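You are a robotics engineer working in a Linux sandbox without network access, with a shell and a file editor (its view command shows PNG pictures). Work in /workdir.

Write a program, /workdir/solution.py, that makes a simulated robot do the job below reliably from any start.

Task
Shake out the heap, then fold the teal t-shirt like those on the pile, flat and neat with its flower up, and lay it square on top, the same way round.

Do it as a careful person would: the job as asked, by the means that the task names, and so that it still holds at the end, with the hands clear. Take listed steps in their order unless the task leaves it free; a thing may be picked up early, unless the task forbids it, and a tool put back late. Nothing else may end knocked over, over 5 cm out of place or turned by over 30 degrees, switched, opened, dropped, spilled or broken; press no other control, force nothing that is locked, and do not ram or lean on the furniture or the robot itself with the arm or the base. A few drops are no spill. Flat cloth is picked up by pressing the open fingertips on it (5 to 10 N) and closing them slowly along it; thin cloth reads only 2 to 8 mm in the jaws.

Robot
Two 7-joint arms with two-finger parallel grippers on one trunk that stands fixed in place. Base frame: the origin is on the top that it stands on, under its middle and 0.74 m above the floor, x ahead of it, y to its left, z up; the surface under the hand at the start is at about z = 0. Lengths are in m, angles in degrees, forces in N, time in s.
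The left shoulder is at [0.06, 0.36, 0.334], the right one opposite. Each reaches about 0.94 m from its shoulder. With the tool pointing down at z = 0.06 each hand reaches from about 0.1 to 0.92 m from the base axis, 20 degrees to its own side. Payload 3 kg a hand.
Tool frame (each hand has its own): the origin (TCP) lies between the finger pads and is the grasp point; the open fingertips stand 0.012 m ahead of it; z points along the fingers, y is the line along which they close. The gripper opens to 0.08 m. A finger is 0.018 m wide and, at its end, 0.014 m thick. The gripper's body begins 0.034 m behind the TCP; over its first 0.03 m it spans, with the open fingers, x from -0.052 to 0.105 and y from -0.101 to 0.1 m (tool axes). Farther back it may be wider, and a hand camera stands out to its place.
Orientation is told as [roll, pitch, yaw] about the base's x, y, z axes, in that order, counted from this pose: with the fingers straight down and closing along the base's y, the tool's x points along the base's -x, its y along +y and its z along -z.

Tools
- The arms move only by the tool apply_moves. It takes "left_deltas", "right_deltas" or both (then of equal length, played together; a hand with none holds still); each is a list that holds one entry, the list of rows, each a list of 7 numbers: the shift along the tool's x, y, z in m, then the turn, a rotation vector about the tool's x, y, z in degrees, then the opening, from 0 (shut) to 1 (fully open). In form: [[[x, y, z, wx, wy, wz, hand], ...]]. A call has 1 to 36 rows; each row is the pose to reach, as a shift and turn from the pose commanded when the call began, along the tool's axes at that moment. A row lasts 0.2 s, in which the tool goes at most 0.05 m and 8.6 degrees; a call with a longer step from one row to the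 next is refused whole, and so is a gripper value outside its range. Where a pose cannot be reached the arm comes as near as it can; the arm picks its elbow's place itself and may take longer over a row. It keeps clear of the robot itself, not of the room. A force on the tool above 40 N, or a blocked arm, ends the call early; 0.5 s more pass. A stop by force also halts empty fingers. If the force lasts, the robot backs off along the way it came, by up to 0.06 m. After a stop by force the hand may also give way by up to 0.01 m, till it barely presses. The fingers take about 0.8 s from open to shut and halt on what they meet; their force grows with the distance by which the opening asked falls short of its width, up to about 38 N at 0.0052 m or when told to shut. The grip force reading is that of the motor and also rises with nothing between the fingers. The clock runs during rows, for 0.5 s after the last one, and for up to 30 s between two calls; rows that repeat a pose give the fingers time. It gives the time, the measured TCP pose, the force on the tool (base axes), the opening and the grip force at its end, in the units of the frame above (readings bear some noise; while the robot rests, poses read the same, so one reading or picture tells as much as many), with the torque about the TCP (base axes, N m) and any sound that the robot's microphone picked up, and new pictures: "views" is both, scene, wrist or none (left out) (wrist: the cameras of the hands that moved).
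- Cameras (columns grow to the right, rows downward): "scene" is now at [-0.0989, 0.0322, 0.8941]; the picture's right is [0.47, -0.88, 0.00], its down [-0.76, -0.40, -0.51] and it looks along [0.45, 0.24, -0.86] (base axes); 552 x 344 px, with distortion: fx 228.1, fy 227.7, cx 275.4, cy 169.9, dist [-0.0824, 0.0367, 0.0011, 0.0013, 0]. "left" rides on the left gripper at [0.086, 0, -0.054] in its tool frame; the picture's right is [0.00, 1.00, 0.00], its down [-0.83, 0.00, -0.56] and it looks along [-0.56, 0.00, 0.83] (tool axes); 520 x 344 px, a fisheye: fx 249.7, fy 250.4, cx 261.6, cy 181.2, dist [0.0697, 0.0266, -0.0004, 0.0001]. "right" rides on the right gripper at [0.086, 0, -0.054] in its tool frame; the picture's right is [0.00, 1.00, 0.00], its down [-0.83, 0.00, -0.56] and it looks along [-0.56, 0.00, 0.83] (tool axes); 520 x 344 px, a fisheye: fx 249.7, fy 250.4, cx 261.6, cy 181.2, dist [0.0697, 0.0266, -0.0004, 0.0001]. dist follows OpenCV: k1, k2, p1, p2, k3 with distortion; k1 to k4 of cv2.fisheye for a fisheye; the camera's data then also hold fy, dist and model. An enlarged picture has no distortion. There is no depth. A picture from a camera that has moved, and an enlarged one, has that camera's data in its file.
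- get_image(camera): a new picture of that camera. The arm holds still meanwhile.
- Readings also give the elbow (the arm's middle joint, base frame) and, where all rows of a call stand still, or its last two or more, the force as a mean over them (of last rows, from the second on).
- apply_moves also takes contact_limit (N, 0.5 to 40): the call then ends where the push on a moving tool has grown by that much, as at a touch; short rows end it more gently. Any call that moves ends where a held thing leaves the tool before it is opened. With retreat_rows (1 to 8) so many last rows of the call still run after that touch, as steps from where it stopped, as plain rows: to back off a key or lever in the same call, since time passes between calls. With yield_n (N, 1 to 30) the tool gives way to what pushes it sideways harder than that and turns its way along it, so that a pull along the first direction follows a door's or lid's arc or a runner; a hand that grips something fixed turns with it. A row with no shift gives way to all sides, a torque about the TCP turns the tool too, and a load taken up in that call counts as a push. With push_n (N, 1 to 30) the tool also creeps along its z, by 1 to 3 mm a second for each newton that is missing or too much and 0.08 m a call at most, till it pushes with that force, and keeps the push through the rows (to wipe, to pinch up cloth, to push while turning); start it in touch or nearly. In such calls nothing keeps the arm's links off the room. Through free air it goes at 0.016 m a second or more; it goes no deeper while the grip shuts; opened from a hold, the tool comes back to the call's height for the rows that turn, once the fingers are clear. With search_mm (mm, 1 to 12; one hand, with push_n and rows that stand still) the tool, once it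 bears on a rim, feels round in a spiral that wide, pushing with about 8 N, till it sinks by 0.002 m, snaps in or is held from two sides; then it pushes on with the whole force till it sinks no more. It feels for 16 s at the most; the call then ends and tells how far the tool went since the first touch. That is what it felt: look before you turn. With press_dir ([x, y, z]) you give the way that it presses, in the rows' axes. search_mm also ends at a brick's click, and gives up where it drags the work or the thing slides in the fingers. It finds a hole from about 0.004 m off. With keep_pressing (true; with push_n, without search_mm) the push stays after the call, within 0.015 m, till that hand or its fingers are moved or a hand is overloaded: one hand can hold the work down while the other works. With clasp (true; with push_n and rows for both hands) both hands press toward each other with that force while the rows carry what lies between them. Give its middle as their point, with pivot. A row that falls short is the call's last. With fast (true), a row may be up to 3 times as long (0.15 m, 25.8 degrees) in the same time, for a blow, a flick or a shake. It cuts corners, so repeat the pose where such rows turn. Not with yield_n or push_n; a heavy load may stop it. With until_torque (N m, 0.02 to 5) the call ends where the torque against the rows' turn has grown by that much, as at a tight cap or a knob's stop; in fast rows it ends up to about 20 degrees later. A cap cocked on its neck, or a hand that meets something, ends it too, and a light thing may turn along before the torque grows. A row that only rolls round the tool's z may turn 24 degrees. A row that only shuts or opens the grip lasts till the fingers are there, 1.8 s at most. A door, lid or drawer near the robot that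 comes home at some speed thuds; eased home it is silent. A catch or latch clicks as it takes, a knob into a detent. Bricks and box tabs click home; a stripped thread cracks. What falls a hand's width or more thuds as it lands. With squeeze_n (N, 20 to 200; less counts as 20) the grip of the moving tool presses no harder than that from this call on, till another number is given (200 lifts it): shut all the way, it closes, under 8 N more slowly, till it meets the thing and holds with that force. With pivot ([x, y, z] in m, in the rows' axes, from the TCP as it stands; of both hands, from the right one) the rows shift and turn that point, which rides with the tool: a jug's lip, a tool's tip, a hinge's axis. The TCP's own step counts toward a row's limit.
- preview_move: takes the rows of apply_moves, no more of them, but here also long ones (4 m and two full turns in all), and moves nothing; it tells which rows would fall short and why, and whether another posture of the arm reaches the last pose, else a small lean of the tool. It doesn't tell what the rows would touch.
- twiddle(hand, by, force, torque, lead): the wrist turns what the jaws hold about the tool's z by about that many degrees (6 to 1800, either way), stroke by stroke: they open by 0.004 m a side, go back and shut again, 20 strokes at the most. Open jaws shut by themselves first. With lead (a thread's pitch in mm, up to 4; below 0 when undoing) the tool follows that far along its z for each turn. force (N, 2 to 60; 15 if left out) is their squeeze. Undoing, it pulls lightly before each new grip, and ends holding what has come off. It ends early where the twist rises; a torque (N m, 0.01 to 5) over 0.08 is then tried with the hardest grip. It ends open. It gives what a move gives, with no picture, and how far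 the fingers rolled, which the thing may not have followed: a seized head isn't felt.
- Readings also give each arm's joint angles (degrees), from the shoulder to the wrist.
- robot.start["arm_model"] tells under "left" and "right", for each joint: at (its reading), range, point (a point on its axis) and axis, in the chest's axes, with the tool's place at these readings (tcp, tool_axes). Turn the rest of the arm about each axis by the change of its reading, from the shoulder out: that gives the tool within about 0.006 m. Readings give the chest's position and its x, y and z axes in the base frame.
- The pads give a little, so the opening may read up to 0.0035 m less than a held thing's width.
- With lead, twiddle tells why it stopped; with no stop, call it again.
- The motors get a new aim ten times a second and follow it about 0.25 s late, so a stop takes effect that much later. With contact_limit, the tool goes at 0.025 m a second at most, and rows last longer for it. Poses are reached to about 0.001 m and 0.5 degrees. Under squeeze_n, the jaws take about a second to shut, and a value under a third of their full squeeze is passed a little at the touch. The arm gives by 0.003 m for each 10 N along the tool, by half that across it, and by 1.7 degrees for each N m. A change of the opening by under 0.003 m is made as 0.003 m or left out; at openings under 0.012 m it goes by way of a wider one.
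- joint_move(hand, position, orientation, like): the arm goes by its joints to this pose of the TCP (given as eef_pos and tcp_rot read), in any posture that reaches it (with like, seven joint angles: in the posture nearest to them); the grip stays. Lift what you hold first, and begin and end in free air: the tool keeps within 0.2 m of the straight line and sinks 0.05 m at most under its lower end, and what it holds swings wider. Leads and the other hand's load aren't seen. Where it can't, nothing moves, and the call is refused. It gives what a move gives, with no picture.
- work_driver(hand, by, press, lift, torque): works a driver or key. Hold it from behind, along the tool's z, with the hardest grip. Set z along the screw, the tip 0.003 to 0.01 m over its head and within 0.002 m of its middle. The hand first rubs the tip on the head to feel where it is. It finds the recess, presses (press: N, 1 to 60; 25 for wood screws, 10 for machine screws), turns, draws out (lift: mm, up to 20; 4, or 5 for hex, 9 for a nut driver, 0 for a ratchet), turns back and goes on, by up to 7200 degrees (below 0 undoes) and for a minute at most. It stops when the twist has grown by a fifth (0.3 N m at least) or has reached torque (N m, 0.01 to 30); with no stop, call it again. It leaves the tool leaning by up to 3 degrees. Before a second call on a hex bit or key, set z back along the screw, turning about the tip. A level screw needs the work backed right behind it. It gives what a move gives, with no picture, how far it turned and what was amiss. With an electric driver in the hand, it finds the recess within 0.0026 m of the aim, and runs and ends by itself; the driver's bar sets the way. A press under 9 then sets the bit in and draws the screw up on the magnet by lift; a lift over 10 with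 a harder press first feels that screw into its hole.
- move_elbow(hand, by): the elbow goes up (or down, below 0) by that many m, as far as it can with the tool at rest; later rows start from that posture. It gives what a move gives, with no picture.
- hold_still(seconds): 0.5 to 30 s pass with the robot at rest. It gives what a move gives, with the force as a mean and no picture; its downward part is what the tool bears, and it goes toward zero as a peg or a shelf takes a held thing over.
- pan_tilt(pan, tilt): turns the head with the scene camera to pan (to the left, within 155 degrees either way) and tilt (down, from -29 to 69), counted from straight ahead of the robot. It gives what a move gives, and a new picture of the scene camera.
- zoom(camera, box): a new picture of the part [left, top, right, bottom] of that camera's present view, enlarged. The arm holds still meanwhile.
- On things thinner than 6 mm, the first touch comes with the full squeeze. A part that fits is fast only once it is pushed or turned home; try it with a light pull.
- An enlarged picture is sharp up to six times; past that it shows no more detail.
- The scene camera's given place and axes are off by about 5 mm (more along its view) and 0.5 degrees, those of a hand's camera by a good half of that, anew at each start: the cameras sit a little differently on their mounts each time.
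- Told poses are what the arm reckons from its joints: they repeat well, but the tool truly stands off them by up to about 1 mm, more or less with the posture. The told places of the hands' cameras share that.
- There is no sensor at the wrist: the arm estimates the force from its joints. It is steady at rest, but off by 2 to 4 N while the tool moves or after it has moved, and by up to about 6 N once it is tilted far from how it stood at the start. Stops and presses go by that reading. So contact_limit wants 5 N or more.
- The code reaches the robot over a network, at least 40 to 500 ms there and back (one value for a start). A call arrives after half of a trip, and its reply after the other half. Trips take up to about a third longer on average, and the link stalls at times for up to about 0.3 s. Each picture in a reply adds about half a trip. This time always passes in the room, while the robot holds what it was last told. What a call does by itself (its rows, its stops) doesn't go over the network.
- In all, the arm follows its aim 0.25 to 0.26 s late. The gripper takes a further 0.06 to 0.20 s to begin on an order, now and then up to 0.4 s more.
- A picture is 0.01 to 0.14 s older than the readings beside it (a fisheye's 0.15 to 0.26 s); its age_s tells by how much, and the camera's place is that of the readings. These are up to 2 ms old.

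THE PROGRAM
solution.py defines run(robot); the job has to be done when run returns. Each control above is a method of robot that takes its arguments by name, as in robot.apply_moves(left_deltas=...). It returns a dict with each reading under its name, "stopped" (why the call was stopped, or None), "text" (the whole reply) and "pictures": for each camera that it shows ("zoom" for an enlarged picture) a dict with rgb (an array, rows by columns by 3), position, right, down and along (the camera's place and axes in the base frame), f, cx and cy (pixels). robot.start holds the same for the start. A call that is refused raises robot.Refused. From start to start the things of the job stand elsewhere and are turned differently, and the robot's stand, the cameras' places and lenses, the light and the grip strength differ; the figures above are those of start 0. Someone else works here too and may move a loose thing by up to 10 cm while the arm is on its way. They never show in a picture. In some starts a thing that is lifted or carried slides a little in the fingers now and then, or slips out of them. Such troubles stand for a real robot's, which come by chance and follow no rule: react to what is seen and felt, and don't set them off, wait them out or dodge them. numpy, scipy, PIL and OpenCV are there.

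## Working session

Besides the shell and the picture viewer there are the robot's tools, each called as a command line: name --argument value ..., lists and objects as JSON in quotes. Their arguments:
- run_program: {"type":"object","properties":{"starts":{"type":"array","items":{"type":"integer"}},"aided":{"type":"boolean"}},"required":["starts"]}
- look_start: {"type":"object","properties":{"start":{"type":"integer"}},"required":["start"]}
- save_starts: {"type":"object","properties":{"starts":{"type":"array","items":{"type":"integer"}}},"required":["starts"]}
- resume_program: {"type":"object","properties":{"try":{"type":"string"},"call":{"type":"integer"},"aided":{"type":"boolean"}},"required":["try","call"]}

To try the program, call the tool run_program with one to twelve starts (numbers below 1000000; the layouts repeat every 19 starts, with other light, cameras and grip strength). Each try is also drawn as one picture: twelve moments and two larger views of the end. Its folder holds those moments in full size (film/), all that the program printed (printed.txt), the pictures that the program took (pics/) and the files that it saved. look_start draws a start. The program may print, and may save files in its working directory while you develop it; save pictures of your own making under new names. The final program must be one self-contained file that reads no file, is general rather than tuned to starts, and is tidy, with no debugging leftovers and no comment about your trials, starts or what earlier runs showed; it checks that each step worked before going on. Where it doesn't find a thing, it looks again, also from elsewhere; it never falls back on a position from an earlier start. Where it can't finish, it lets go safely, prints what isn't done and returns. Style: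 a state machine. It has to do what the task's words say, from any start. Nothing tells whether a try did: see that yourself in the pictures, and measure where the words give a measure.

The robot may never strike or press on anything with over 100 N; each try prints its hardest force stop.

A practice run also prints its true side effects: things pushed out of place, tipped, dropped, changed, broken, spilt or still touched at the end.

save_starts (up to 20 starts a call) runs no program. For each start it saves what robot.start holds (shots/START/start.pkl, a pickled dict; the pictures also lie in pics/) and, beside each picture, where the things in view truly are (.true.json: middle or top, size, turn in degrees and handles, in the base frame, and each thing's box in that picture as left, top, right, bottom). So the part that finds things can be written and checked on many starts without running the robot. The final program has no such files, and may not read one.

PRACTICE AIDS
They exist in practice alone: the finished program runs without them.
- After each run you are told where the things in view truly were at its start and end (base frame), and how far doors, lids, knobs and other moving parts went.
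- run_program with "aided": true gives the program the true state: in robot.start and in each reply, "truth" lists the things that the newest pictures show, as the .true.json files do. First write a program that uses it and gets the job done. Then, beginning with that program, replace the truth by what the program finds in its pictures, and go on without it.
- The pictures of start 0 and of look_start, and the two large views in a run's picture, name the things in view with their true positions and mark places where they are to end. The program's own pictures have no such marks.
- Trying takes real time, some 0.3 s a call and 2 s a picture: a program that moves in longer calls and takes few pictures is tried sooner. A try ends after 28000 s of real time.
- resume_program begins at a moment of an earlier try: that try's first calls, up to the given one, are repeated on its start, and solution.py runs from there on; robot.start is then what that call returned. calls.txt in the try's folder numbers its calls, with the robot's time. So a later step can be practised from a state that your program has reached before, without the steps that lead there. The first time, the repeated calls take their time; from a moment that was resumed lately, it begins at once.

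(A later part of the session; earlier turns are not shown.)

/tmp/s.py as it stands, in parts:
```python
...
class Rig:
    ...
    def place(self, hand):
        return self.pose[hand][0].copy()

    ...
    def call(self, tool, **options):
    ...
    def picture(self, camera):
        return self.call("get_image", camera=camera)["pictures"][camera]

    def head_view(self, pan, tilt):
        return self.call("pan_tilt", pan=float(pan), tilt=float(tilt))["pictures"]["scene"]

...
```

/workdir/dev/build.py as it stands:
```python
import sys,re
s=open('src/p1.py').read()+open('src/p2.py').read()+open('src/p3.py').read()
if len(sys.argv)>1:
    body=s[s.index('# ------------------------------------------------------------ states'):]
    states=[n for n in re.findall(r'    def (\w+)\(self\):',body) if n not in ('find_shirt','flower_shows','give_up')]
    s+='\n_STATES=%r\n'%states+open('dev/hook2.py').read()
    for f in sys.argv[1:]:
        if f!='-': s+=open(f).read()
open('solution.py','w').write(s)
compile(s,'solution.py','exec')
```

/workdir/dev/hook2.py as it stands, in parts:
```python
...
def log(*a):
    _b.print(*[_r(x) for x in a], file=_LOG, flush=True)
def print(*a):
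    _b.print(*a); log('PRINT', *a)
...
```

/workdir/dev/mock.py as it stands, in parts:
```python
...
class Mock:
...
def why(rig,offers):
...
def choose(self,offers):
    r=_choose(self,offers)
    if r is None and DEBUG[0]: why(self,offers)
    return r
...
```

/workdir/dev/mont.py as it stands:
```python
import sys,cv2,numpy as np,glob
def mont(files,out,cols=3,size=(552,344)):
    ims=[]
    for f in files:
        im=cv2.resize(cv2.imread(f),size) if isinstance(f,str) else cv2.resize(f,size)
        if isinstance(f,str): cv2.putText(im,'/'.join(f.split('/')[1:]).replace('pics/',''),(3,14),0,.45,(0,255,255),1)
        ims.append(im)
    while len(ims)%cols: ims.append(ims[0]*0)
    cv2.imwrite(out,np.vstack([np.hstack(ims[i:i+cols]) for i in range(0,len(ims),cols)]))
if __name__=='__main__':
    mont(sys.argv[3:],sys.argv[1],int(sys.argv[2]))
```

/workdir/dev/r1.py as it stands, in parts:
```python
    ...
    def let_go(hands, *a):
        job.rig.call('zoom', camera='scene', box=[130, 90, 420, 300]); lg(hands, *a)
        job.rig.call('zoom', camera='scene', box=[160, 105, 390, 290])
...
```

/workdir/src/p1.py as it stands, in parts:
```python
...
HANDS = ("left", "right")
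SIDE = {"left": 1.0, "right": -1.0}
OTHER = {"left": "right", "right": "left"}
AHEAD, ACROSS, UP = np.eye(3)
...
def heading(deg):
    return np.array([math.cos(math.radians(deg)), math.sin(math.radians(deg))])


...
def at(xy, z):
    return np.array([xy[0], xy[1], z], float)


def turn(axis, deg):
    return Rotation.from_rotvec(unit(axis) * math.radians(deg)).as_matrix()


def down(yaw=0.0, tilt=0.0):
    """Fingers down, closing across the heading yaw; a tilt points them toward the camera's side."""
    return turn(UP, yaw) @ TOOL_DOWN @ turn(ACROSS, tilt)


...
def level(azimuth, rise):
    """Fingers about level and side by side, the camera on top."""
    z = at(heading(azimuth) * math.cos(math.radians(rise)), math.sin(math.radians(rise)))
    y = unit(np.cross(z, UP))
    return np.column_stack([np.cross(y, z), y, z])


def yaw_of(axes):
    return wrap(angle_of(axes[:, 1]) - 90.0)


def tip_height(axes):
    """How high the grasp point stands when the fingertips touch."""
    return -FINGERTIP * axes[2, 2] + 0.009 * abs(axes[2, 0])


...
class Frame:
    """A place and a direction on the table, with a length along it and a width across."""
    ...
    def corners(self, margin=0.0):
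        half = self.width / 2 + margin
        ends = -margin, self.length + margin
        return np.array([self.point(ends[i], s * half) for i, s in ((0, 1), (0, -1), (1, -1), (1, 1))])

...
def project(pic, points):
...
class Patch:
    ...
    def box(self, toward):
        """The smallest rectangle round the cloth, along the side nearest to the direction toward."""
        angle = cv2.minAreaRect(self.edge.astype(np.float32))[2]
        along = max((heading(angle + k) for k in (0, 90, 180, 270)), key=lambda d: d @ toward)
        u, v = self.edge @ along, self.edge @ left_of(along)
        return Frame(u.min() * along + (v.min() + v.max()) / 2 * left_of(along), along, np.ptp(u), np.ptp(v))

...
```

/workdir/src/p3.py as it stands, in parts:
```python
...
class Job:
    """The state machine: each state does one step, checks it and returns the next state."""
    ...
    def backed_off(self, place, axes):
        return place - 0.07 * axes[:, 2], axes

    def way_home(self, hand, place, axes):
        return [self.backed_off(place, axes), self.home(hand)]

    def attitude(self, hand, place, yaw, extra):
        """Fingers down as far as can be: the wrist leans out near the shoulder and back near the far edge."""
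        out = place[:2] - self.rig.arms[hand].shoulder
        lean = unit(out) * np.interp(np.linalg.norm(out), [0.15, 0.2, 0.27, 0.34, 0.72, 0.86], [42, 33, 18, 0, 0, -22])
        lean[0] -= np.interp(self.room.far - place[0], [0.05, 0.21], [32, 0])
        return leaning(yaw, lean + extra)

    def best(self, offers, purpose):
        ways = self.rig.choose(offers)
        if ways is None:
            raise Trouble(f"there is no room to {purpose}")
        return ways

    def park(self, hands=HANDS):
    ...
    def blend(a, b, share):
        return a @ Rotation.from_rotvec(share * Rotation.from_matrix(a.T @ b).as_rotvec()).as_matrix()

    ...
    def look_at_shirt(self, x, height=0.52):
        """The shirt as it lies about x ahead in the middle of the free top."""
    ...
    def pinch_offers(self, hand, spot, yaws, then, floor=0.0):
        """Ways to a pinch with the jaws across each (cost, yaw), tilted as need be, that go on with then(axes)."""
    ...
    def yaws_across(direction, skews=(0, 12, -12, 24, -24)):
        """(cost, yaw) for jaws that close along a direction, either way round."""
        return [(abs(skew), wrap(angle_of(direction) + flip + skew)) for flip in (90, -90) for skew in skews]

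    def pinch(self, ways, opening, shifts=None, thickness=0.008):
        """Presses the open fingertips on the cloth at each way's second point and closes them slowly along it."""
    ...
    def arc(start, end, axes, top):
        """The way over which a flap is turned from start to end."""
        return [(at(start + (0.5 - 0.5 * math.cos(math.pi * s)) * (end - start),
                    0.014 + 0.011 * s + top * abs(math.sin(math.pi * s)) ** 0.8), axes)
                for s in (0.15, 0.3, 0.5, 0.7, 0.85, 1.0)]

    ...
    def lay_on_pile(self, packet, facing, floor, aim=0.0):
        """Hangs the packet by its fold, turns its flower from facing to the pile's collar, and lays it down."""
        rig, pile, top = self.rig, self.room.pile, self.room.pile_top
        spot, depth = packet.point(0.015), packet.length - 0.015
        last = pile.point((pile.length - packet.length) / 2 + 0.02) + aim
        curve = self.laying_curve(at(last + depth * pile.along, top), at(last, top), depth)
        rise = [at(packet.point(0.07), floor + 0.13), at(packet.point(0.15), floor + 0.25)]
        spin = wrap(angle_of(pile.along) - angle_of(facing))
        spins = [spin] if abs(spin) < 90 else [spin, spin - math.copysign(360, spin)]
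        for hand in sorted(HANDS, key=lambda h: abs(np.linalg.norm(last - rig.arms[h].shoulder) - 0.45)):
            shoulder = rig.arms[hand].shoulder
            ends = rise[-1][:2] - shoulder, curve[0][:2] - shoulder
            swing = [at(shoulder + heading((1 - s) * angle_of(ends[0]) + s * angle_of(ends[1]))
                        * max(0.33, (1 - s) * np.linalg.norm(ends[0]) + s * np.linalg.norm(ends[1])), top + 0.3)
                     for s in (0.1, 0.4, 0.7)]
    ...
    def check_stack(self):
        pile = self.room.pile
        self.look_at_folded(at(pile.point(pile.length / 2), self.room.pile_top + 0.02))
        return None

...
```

View /workdir/pics/m.png

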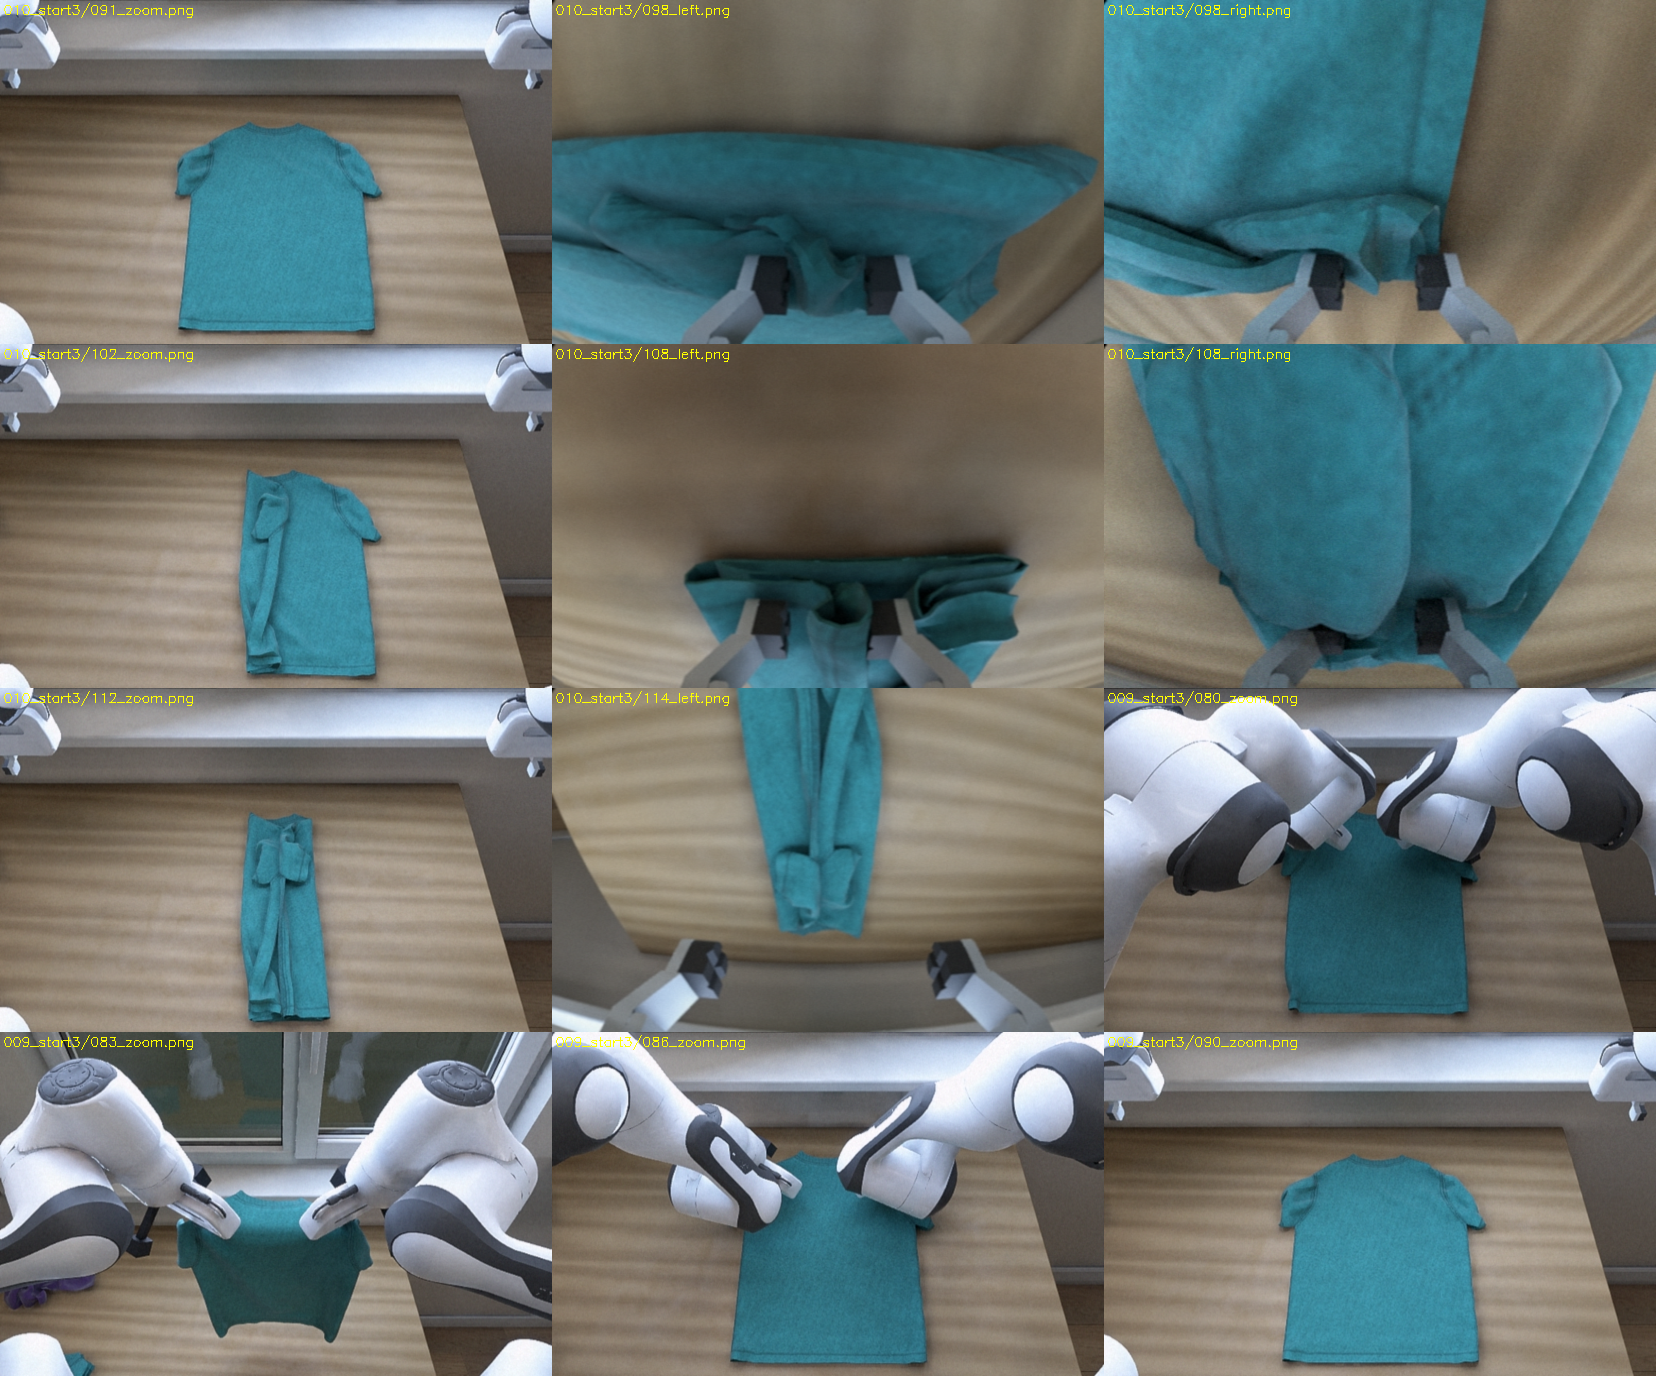

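```bash
cd /workdir; head -2 dev/r1.py > dev/model.py; cat > dev/rb.py <<'EOF'

def begin(robot, far=0.745, left=0.845):
    robot.start.setdefault('arm_model', _MODEL)
    job = Job(robot); job.room.far, job.room.left = far, left
    job.room.pile = Frame(np.array([0.073, 0.575]), heading(-10), 0.215, 0.179); job.room.pile_top = 0.043
    return job
def zoom_at(job, p, half=60):
    pic = job.rig.call('get_image', camera='scene')['pictures']['scene'] if not hasattr(job, '_cam') else job._cam
    job._cam = pic
    u, v = project(pic, np.array(p, float))
    u = np.clip(u, 1.6 * half, 552 - 1.6 * half); v = np.clip(v, half, 344 - half)
    job.rig.call('zoom', camera='scene', box=[int(u - 1.6 * half), int(v - half), int(u + 1.6 * half), int(v + half)])
def side_look(job, hand, spot, az, dist=0.25, z=0.12):
    rig = job.rig
    offers = []
    for d, pitch in itertools.product((0, 20, -20, 40, -40), (-10, -25, -40)):
        ax = level(az + d, pitch)
        offers.append((abs(d) + abs(pitch), [(at(np.array(spot[:2]) - dist * heading(az + d), z - 0.002 * pitch), ax, 1.0)]))
    w = rig.choose({hand: offers})
    if w:
        rig.move(w, speed=0.4, rest=1); rig.picture(hand); job.park([hand])
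EOF
cat > dev/r2.py <<'EOF'
def run(robot):
    job = begin(robot); rig = job.rig
    shirt = job.shirt = Frame(np.array([0.228, 0.0]), heading(2.5), 0.438, 0.316)
    spot = np.array([0.245, -0.003]); end = np.array([0.618, 0.022])
    def over(hand, axes):
        last = job.attitude(hand, at(end, 0.0), yaw_of(axes), np.zeros(2))
        way = job.arc(spot, end, axes, 0.13)
        way = [(p + 0.01 * UP, job.blend(axes, last, min(1.0, (k + 1) / 4))) for k, (p, _) in enumerate(way)]
        return way + job.way_home(hand, *way[-1])
    ways = job.best({'right': job.pinch_offers('right', spot, job.yaws_across(ACROSS[:2]), over)}, 'x')
    job.pinch(ways, 0.075, None, 0.012)
    rig.picture('right')
    rig.move({'right': ways['right'][2:5]}, speed=0.18); zoom_at(job, [0.45, 0, 0.05], 70)
    rig.move({'right': ways['right'][5:-2]}, speed=0.18)
    job.let_go(['right'], 0.06); zoom_at(job, [0.53, 0, 0.02], 40)
    patch = job.look_at_shirt(0.55, 0.42)
    packet = patch.box(shirt.along); log('PACKET', packet, patch.area)
    mv = rig.move
    def move(ways, **k):
        mv(ways, **k)
        if k.get('rest') == 3:
            job._cam = rig.head_view(55, 50); zoom_at(job, [0.35, 0.55, 0.2], 60)
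    rig.move = move
    job.lay_on_pile(packet, -packet.along, 0.0)
    job.check_stack()
EOF
python3 dev/build.py dev/model.py dev/rb.py dev/r2.py
```

```text
(no output)
```

resume_program --try "014_start3" --call 97 --aided true

```text
start 3: the program crashed; ended at 200 s after 15 calls; force stops 0; side effects: none; picture: runs/015_start3/film.png
truly, at the start (base frame, m): teal t-shirt middle [0.206, 0.091, 0.032], its own corners (two of the hem, then the upper outer ends) [[0.285, 0.095, 0.001], [0.213, 0.086, 0.001], [0.157, 0.189, 0.001], [0.261, 0.014, 0.001]], the middle of its top edge [0.122, 0.113, 0.005], 21% lying open; purple cloth middle [0.518, 0.683, 0.016], its own corners [[0.483, 0.795, 0.001], [0.429, 0.661, 0.013], [0.491, 0.526, 0.022], [0.628, 0.707, 0.001]], 37% lying open; folded teal t-shirt middle [0.182, 0.556, 0.031], turned -100.0 degrees; folded teal t-shirt middle [0.192, 0.553, 0.01], turned -102.0 degrees
truly, at the end (base frame, m): teal t-shirt middle [0.57, 0.022, 0.017], its own corners (two of the hem, then the upper outer ends) [[0.617, -0.005, 0.043], [0.638, 0.042, 0.055], [0.538, 0.077, 0.024], [0.531, -0.03, 0.013]], the middle of its top edge [0.645, 0.017, 0.002], 20% lying open
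truly, parts that move: window handle turns from 0 (shut) to 90 (open) degrees: 0 at the start, 0 to 0 on the way, 0 at the end
Traceback (most recent call last):
  File "solution.py", line 1404, in run
    job.lay_on_pile(packet, -packet.along, 0.0)
    ~~~~~~~~~~~~~~~^^^^^^^^^^^^^^^^^^^^^^^^^^^^
  File "solution.py", line 1270, in lay_on_pile
    raise Trouble("there is no room to bring the packet to the pile")
<run_path>.Trouble: there is no room to bring the packet to the pile
```

```bash
cd /workdir; cut -c1-250 runs/015_start3/log.txt; python3 dev/mont.py pics/m.png 3 runs/015_start3/pics/*.png
```

```text
#1 apply n=7 t=177.0 w=169 | r 0.258 -0.002 0.083 F -1.8 -0.3 -1.2 w 0.0749 q 26 12 32 151 6 25 53
#2 apply n=3 t=178.2 w=172 | r 0.246 -0.002 0.026 F 0.8 -0.5 1.3 w 0.0749 q 32 22 25 150 -2 15 59
#3 apply n=11 t=183.5 w=203 | r 0.244 -0.002 0.019 F -1.1 1.9 7.9 w 0.0058 q 34 23 23 150 -4 14 60
#4 TRUE {"corners":[[0.219,0.04,0.008],[0.231,-0.055,0.002],[0.645,-0.055,0.007],[0.64,0.102,0.005]],"top_z":0.04,"own_corners":[[0.227,-0.018,0.008],[0.244,0.0,0.014],[0.538,0.072,0.029],[0.516,-0.031,0.012]],"lies_open":0.44,"neck":[0.646,0.013,0.0
#5 apply n=9 t=186.2 w=217 | r 0.432 0.008 0.157 F -2.2 -0.7 1.5 w 0.0058 q 29 10 15 137 -20 28 62
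#6 TRUE {"corners":[[0.436,0.097,0.008],[0.438,-0.074,0.005],[0.645,-0.055,0.007],[0.64,0.102,0.005]],"top_z":0.17,"own_corners":[[0.419,-0.007,0.14],[0.435,0.01,0.152],[0.538,0.073,0.029],[0.516,-0.031,0.012]],"lies_open":0.26,"neck":[0.646,0.013,0.
#7 TRUE {"corners":[[0.436,0.097,0.008],[0.438,-0.074,0.005],[0.645,-0.055,0.007],[0.64,0.102,0.005]],"top_z":0.17,"own_corners":[[0.419,-0.007,0.14],[0.434,0.01,0.152],[0.538,0.073,0.029],[0.516,-0.031,0.012]],"lies_open":0.26,"neck":[0.646,0.013,0.
#8 apply n=8 t=188.9 w=233 | r 0.619 0.022 0.033 F -1.7 0.2 4.8 w 0.0058 q 30 44 4 104 -33 21 62
#9 apply n=1 t=190.2 w=241 | r 0.618 0.021 0.032 F -2.1 -0.5 2.9 w 0.0598 q 30 44 3 104 -33 21 63
#10 apply n=3 t=191.4 w=247 | r 0.598 0.021 0.099 F -0.2 -0.7 0.0 w 0.0601 q 30 34 6 111 -31 25 61
#11 apply n=8 t=193.7 w=252 | r 0.421 -0.360 0.357 F -1.1 1.7 1.9 w 0.0799 q 6 -35 -5 148 -3 67 3
#12 TRUE {"corners":[[0.485,0.09,0.016],[0.502,-0.067,0.023],[0.643,-0.059,0.011],[0.636,0.106,0.003]],"top_z":0.063,"own_corners":[[0.617,-0.005,0.043],[0.638,0.042,0.055],[0.538,0.077,0.024],[0.531,-0.03,0.013]],"lies_open":0.2,"neck":[0.645,0.017,
#13 apply n=9 t=196.5 w=255 | l 0.549 -0.060 0.337 F 0.6 0.0 0.8 w 0.0796 q 32 29 19 77 -23 93 -38
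#14 TRUE {"corners":[[0.485,0.09,0.016],[0.502,-0.067,0.023],[0.643,-0.059,0.011],[0.636,0.106,0.003]],"top_z":0.063,"own_corners":[[0.617,-0.005,0.043],[0.638,0.042,0.055],[0.538,0.077,0.024],[0.531,-0.03,0.013]],"lies_open":0.2,"neck":[0.645,0.017,
#15 apply n=9 t=199.9 w=260 | l 0.421 0.359 0.360 F 0.3 -1.2 1.2 w 0.0796 q 2 -35 -2 148 -2 67 1
PACKET Frame([0.486, 0.019] 4deg 0.193x0.180) 0.031
```

View /workdir/pics/m.png

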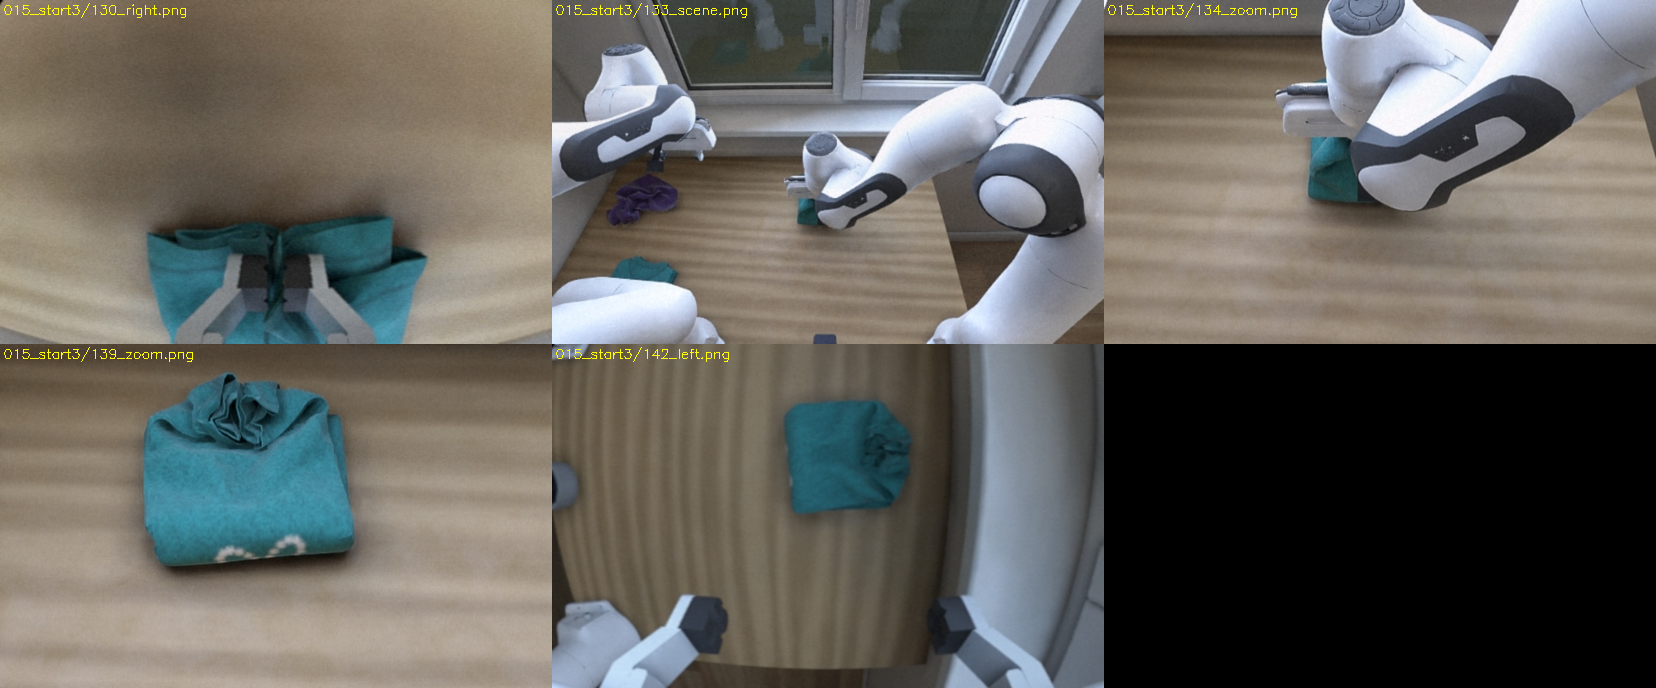

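```bash
cd /workdir; cat > dev/k1.py <<'EOF'
import sys; sys.argv=['x']
exec(open('dev/mock.py').read().split("if __name__")[0])
def setup(n):
    m=Mock(n,'F'); job=Job(m); job.room.far,job.room.left,job.room.pile,job.room.pile_top=m.far,m.left,m.pile,0.042
    job.middle=min(0.0,m.pile.corners()[:,1].min()-0.215); job.park(); return m,job
for n in (3,8,6,12):
    m,job=setup(n); rig=job.rig
    for back,drag,half in ((0.12,0,0.065),(0.12,0.1,0.065),(0.105,0.1,0.065),(0.12,0.1,0.055),(0.12,0.18,0.065)):
        offers={}
        for h in HANDS:
            offers[h]=[]
            spot=np.array([m.far-back,job.middle+SIDE[h]*half])
            for (cost,yaw),tilt,roll in itertools.product(job.yaws_across(AHEAD[:2],(0,15,-15,30,-30)),(-12,0,12,24,36,45),(6,0)):
                ax=turn(ACROSS,roll)@down(yaw,tilt); p=at(spot,tip_height(ax)+0.004)
                way=[job.backed_off(p,ax),(p,ax),(p+[-(0.21-drag)*.5,0,0.12],),(p+[-(0.21-drag),0,0.19],),(p+[-(0.33-drag),0,0.12],),(p+[-(0.38-drag),0,0.025],),(p+[-(0.41-drag),0,0.025],),(p+[-(0.41-drag),0,0.1],)]
                offers[h].append((cost+0.4*abs(tilt)+2*(6-roll),way))
        w=rig.choose(offers)
        print(n,'middle %.2f'%job.middle,back,drag,half,w and {h:(round(yaw_of(w[h][1][1])),np.round(-w[h][1][1][:2,2],2).tolist()) for h in w})
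        if not w: why(rig,offers)
EOF
OMP_NUM_THREADS=1 python3 dev/k1.py 2>&1 | cut -c1-260
```

```text
3 middle 0.00 0.12 0 0.065 None
   why left ok 2 / 120 best 0.009 cost 60.0 {'wall': (0.009, 7), 'own': (0.123, 24), 'mast': (0.045, 24), 'gnd': (0.102, 10)} of 25 [0.625 0.065 0.019]
   why right ok 2 / 120 best 0.009 cost 60.0 {'wall': (0.009, 7), 'own': (0.132, 24), 'mast': (0.041, 24), 'gnd': (0.102, 10)} of 25 [ 0.625 -0.065  0.019]
   why arms [0.38, 0.3, 0.23, 0.15, 0.04, -0.06, -0.08, -0.08, -0.06, -0.08, -0.07, -0.07, -0.07, -0.07, -0.07, -0.07, -0.07, -0.07, -0.07, -0.07, -0.07, -0.07, -0.07, -0.07, -0.07]
3 middle 0.00 0.12 0.1 0.065 {'left': (120, [-0.35, 0.61]), 'right': (-120, [-0.35, -0.61])}
3 middle 0.00 0.105 0.1 0.065 None
   why left ok 0 / 120 best -0.004 cost 60.0 {'wall': (-0.004, 7), 'own': (0.103, 21), 'mast': (0.146, 21), 'gnd': (0.102, 10)} of 24 [0.64  0.065 0.019]
   why right ok 0 / 120 best -0.004 cost 60.0 {'wall': (-0.004, 7), 'own': (0.164, 23), 'mast': (0.141, 23), 'gnd': (0.102, 10)} of 24 [ 0.64  -0.065  0.019]
3 middle 0.00 0.12 0.1 0.055 None
   why left ok 4 / 120 best 0.009 cost 60.0 {'wall': (0.009, 7), 'own': (0.069, 23), 'mast': (0.13, 21), 'gnd': (0.102, 10)} of 24 [0.625 0.055 0.019]
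   why right ok 4 / 120 best 0.009 cost 60.0 {'wall': (0.009, 7), 'own': (0.167, 23), 'mast': (0.127, 23), 'gnd': (0.102, 10)} of 24 [ 0.625 -0.055  0.019]
   why arms [0.44, 0.42, 0.4, 0.36, 0.3, 0.24, 0.2, 0.15, 0.12, 0.07, 0.03, 0.03, 0.03, 0.03, 0.03, 0.03, 0.03, 0.03, 0.03, 0.03, 0.03, 0.03, 0.03, 0.03]
3 middle 0.00 0.12 0.18 0.065 None
   why left ok 0 / 120 best -0.011 cost 60.0 {'wall': (-0.011, 12), 'own': (0.137, 23), 'mast': (0.204, 21), 'gnd': (0.102, 10)} of 24 [0.625 0.065 0.019]
   why right ok 0 / 120 best -0.011 cost 60.0 {'wall': (-0.011, 12), 'own': (0.194, 23), 'mast': (0.199, 23), 'gnd': (0.102, 10)} of 24 [ 0.625 -0.065  0.019]
Traceback (most recent call last):
  File "/workdir/dev/k1.py", line 7, in <module>
    m,job=setup(n); rig=job.rig
          ~~~~~^^^
  File "/workdir/dev/k1.py", line 5, in setup
    job.middle=min(0.0,m.pile.corners()[:,1].min()-0.215); job.park(); return m,job
                                                           ~~~~~~~~^^
  File "<string>", line 741, in park
  File "<string>", line 720, in best
Trouble: there is no room to draw the hands back
```

```bash
cd /workdir; tail -3 runs/015_start3/calls.txt; sed -i 's/rise = \[at(packet.point(0.07), floor + 0.13), at(packet.point(0.15), floor + 0.25)\]/rise = [at(packet.point(0.03), floor + 0.11), at(packet.point(0.05), floor + 0.26)]/' src/p3.py
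cat > dev/r3.py <<'EOF'
def run(robot):
    job = begin(robot); rig = job.rig
    packet = Frame(np.array([0.489, 0.019]), heading(3), 0.18, 0.17)
    mv = rig.move
    def move(ways, **k):
        if k.get('rest') == 3:
            h = list(ways)[0]
            mv({h: ways[h][:2]}, **k)
            log('HAND', h)
            zoom_at(job, rig.place(h) - 0.1 * UP, 55)
            side_look(job, OTHER[h], rig.place(h), 90 * SIDE[h], 0.28, 0.16)
            mv({h: ways[h][2:]}, **k)
            job._cam = rig.head_view(55, 50); zoom_at(job, rig.place(h) - 0.1 * UP, 60)
        else:
            mv(ways, **k)
    rig.move = move
    job.lay_on_pile(packet, -packet.along, 0.0)
    job.check_stack()
    side_look(job, 'left', [0.18, 0.555], 160, 0.3, 0.1)
EOF
python3 dev/build.py dev/model.py dev/rb.py dev/r3.py
```

```text
110 196.5 s apply_moves
111 196.6 s get_image
112 199.9 s apply_moves
```

resume_program --try "015_start3" --call 112 --aided true

```text
start 3: the program crashed; ended at 242 s after 21 calls; force stops 0; side effects: none; picture: runs/016_start3/film.png
truly, at the start (base frame, m): teal t-shirt middle [0.206, 0.091, 0.032], its own corners (two of the hem, then the upper outer ends) [[0.285, 0.095, 0.001], [0.213, 0.086, 0.001], [0.157, 0.189, 0.001], [0.261, 0.014, 0.001]], the middle of its top edge [0.122, 0.113, 0.005], 21% lying open; purple cloth middle [0.518, 0.683, 0.016], its own corners [[0.483, 0.795, 0.001], [0.429, 0.661, 0.013], [0.491, 0.526, 0.022], [0.628, 0.707, 0.001]], 37% lying open; folded teal t-shirt middle [0.182, 0.556, 0.031], turned -100.0 degrees; folded teal t-shirt middle [0.192, 0.553, 0.01], turned -102.0 degrees
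truly, at the end (base frame, m): teal t-shirt middle [0.195, 0.548, 0.063], its own corners (two of the hem, then the upper outer ends) [[0.293, 0.527, 0.041], [0.296, 0.485, 0.058], [0.169, 0.502, 0.05], [0.247, 0.61, 0.043]], the middle of its top edge [0.253, 0.568, 0.069], 23% lying open; folded teal t-shirt middle [0.182, 0.556, 0.031], turned -100.0 degrees; folded teal t-shirt middle [0.192, 0.553, 0.01], turned -102.0 degrees; purple cloth middle [0.518, 0.683, 0.016], its own corners [[0.483, 0.795, 0.001], [0.429, 0.661, 0.013], [0.491, 0.526, 0.022], [0.628, 0.707, 0.001]], 37% lying open
truly, parts that move: window handle turns from 0 (shut) to 90 (open) degrees: 0 at the start, 0 to 0 on the way, 0 at the end
Traceback (most recent call last):
  File "solution.py", line 1399, in run
    side_look(job, 'left', [0.18, 0.555], 160, 0.3, 0.1)
    ~~~~~~~~~^^^^^^^^^^^^^^^^^^^^^^^^^^^^^^^^^^^^^^^^^^^
  File "solution.py", line 1380, in side_look
    rig.move(w, speed=0.4, rest=1); rig.picture(hand); job.park([hand])
                                                       ~~~~~~~~^^^^^^^^
  File "solution.py", line 741, in park
    rig.move(self.best({h: ways[h]}, "draw the hands back"), speed=0.4)
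             ~~~~~~~~~^^^^^^^^^^^^^^^^^^^^^^^^^^^^^^^^^^^^^
  File "solution.py", line 720, in best
    raise Trouble(f"there is no room to {purpose}")
<run_path>.Trouble: there is no room to draw the hands back
```

```bash
cd /workdir; cut -c1-250 runs/016_start3/log.txt; python3 dev/mont.py pics/m.png 3 runs/016_start3/pics/*.png
```

```text
#1 apply n=8 t=203.9 w=98 | l 0.506 -0.015 0.078 F 1.1 0.0 1.7 w 0.0497 q 32 40 16 99 -31 70 -23
#2 apply n=3 t=205.9 w=106 | l 0.504 0.018 0.032 F 0.8 0.0 1.7 w 0.0497 q 31 42 14 104 -34 63 -22
#3 apply n=11 t=208.8 w=124 | l 0.511 0.024 0.022 F -1.3 -0.3 4.7 w 0.0065 q 30 43 13 103 -34 62 -22
#4 apply n=12 t=211.8 w=144 | l 0.539 0.023 0.258 F 1.3 -0.2 0.6 w 0.0061 q 28 24 16 96 -26 85 -35
HAND left
#5 TRUE {"corners":[[0.476,-0.029,0.081],[0.595,-0.032,0.087],[0.625,0.057,0.05],[0.512,0.099,0.252]],"top_z":0.271,"own_corners":[[0.608,0.039,0.008],[0.539,0.071,0.038],[0.534,0.077,0.187],[0.584,-0.032,0.075]],"lies_open":0.12,"neck":[0.538,0.011,
#6 TRUE {"corners":[[0.474,-0.029,0.081],[0.593,-0.032,0.086],[0.622,0.058,0.049],[0.51,0.098,0.252]],"top_z":0.271,"own_corners":[[0.607,0.038,0.007],[0.533,0.071,0.039],[0.531,0.077,0.188],[0.582,-0.032,0.074]],"lies_open":0.12,"neck":[0.535,0.011,
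#7 apply n=11 t=215.2 w=162 | r 0.539 -0.258 0.180 F 0.2 1.9 2.5 w 0.0799 q 1 23 -13 130 78 90 26
#8 TRUE {"corners":[[0.475,-0.028,0.081],[0.594,-0.032,0.086],[0.623,0.058,0.049],[0.511,0.099,0.252]],"top_z":0.271,"own_corners":[[0.607,0.038,0.008],[0.535,0.07,0.039],[0.532,0.077,0.188],[0.583,-0.032,0.075]],"lies_open":0.12,"neck":[0.537,0.011,
#9 apply n=10 t=218.1 w=177 | r 0.420 -0.360 0.360 F -0.6 -0.3 -1.3 w 0.0799 q 6 -35 -6 148 -3 68 3
#10 apply n=28 t=224.4 w=212 | l 0.271 0.540 0.217 F 1.7 -2.9 0.8 w 0.0040 q -25 -24 -26 158 6 69 30
#11 TRUE {"corners":[[0.245,0.476,0.079],[0.289,0.458,0.207],[0.363,0.593,0.045],[0.265,0.613,0.045]],"top_z":0.228,"own_corners":[[0.293,0.516,0.035],[0.305,0.487,0.017],[0.266,0.483,0.141],[0.277,0.597,0.043]],"lies_open":0.11,"neck":[0.302,0.557,0
#12 TRUE {"corners":[[0.245,0.476,0.079],[0.289,0.458,0.207],[0.363,0.593,0.045],[0.265,0.613,0.045]],"top_z":0.228,"own_corners":[[0.293,0.516,0.035],[0.305,0.487,0.017],[0.266,0.483,0.141],[0.277,0.597,0.043]],"lies_open":0.11,"neck":[0.302,0.557,0
#13 apply n=12 t=229.5 w=244 | l 0.108 0.568 0.067 F 2.6 -1.9 3.4 w 0.0040 q -35 0 -42 168 2 42 1
#14 apply n=1 t=230.8 w=252 | l 0.107 0.568 0.067 F 0.3 -1.6 1.1 w 0.0400 q -35 0 -42 168 2 42 0
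#15 apply n=3 t=232.1 w=259 | l 0.114 0.603 0.128 F 0.7 -2.3 0.0 w 0.0400 q -39 -12 -42 163 -8 57 8
#16 apply n=9 t=234.5 w=263 | l 0.419 0.361 0.359 F 0.2 -1.0 1.0 w 0.0799 q 3 -35 -2 148 -2 67 2
STATE check_stack after call 16 wall 263
#17 apply n=6 t=236.5 w=265 | l 0.236 0.556 0.319 F 0.4 -0.4 1.7 w 0.0799 q -15 -44 -21 155 -24 88 -22
#18 TRUE {"corners":[[0.117,0.6,0.059],[0.109,0.482,0.083],[0.291,0.475,0.059],[0.299,0.631,0.064]],"top_z":0.104,"own_corners":[[0.293,0.527,0.041],[0.296,0.485,0.058],[0.169,0.502,0.05],[0.247,0.61,0.043]],"lies_open":0.23,"neck":[0.253,0.568,0.069
#19 apply n=5 t=239.1 w=268 | l 0.419 0.362 0.358 F 0.8 -2.0 1.2 w 0.0799 q 3 -35 -3 148 -2 67 2
   as_folded ['Frame([0.077, 0.563] -6deg 0.226x0.184)', [0.14, 0.574], 19.181, 0.037]
   as_folded ['Frame([0.077, 0.563] -6deg 0.226x0.184)', [0.14, 0.574], 19.181, 0.037]
#20 apply n=9 t=241.6 w=271 | l 0.409 0.363 0.118 F 3.2 0.1 1.8 w 0.0799 q 11 36 4 117 -26 106 -10
#21 TRUE {"corners":[[0.117,0.6,0.059],[0.109,0.482,0.083],[0.291,0.475,0.059],[0.299,0.631,0.064]],"top_z":0.104,"own_corners":[[0.293,0.527,0.041],[0.296,0.485,0.058],[0.169,0.502,0.05],[0.247,0.61,0.043]],"lies_open":0.23,"neck":[0.253,0.568,0.069
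```

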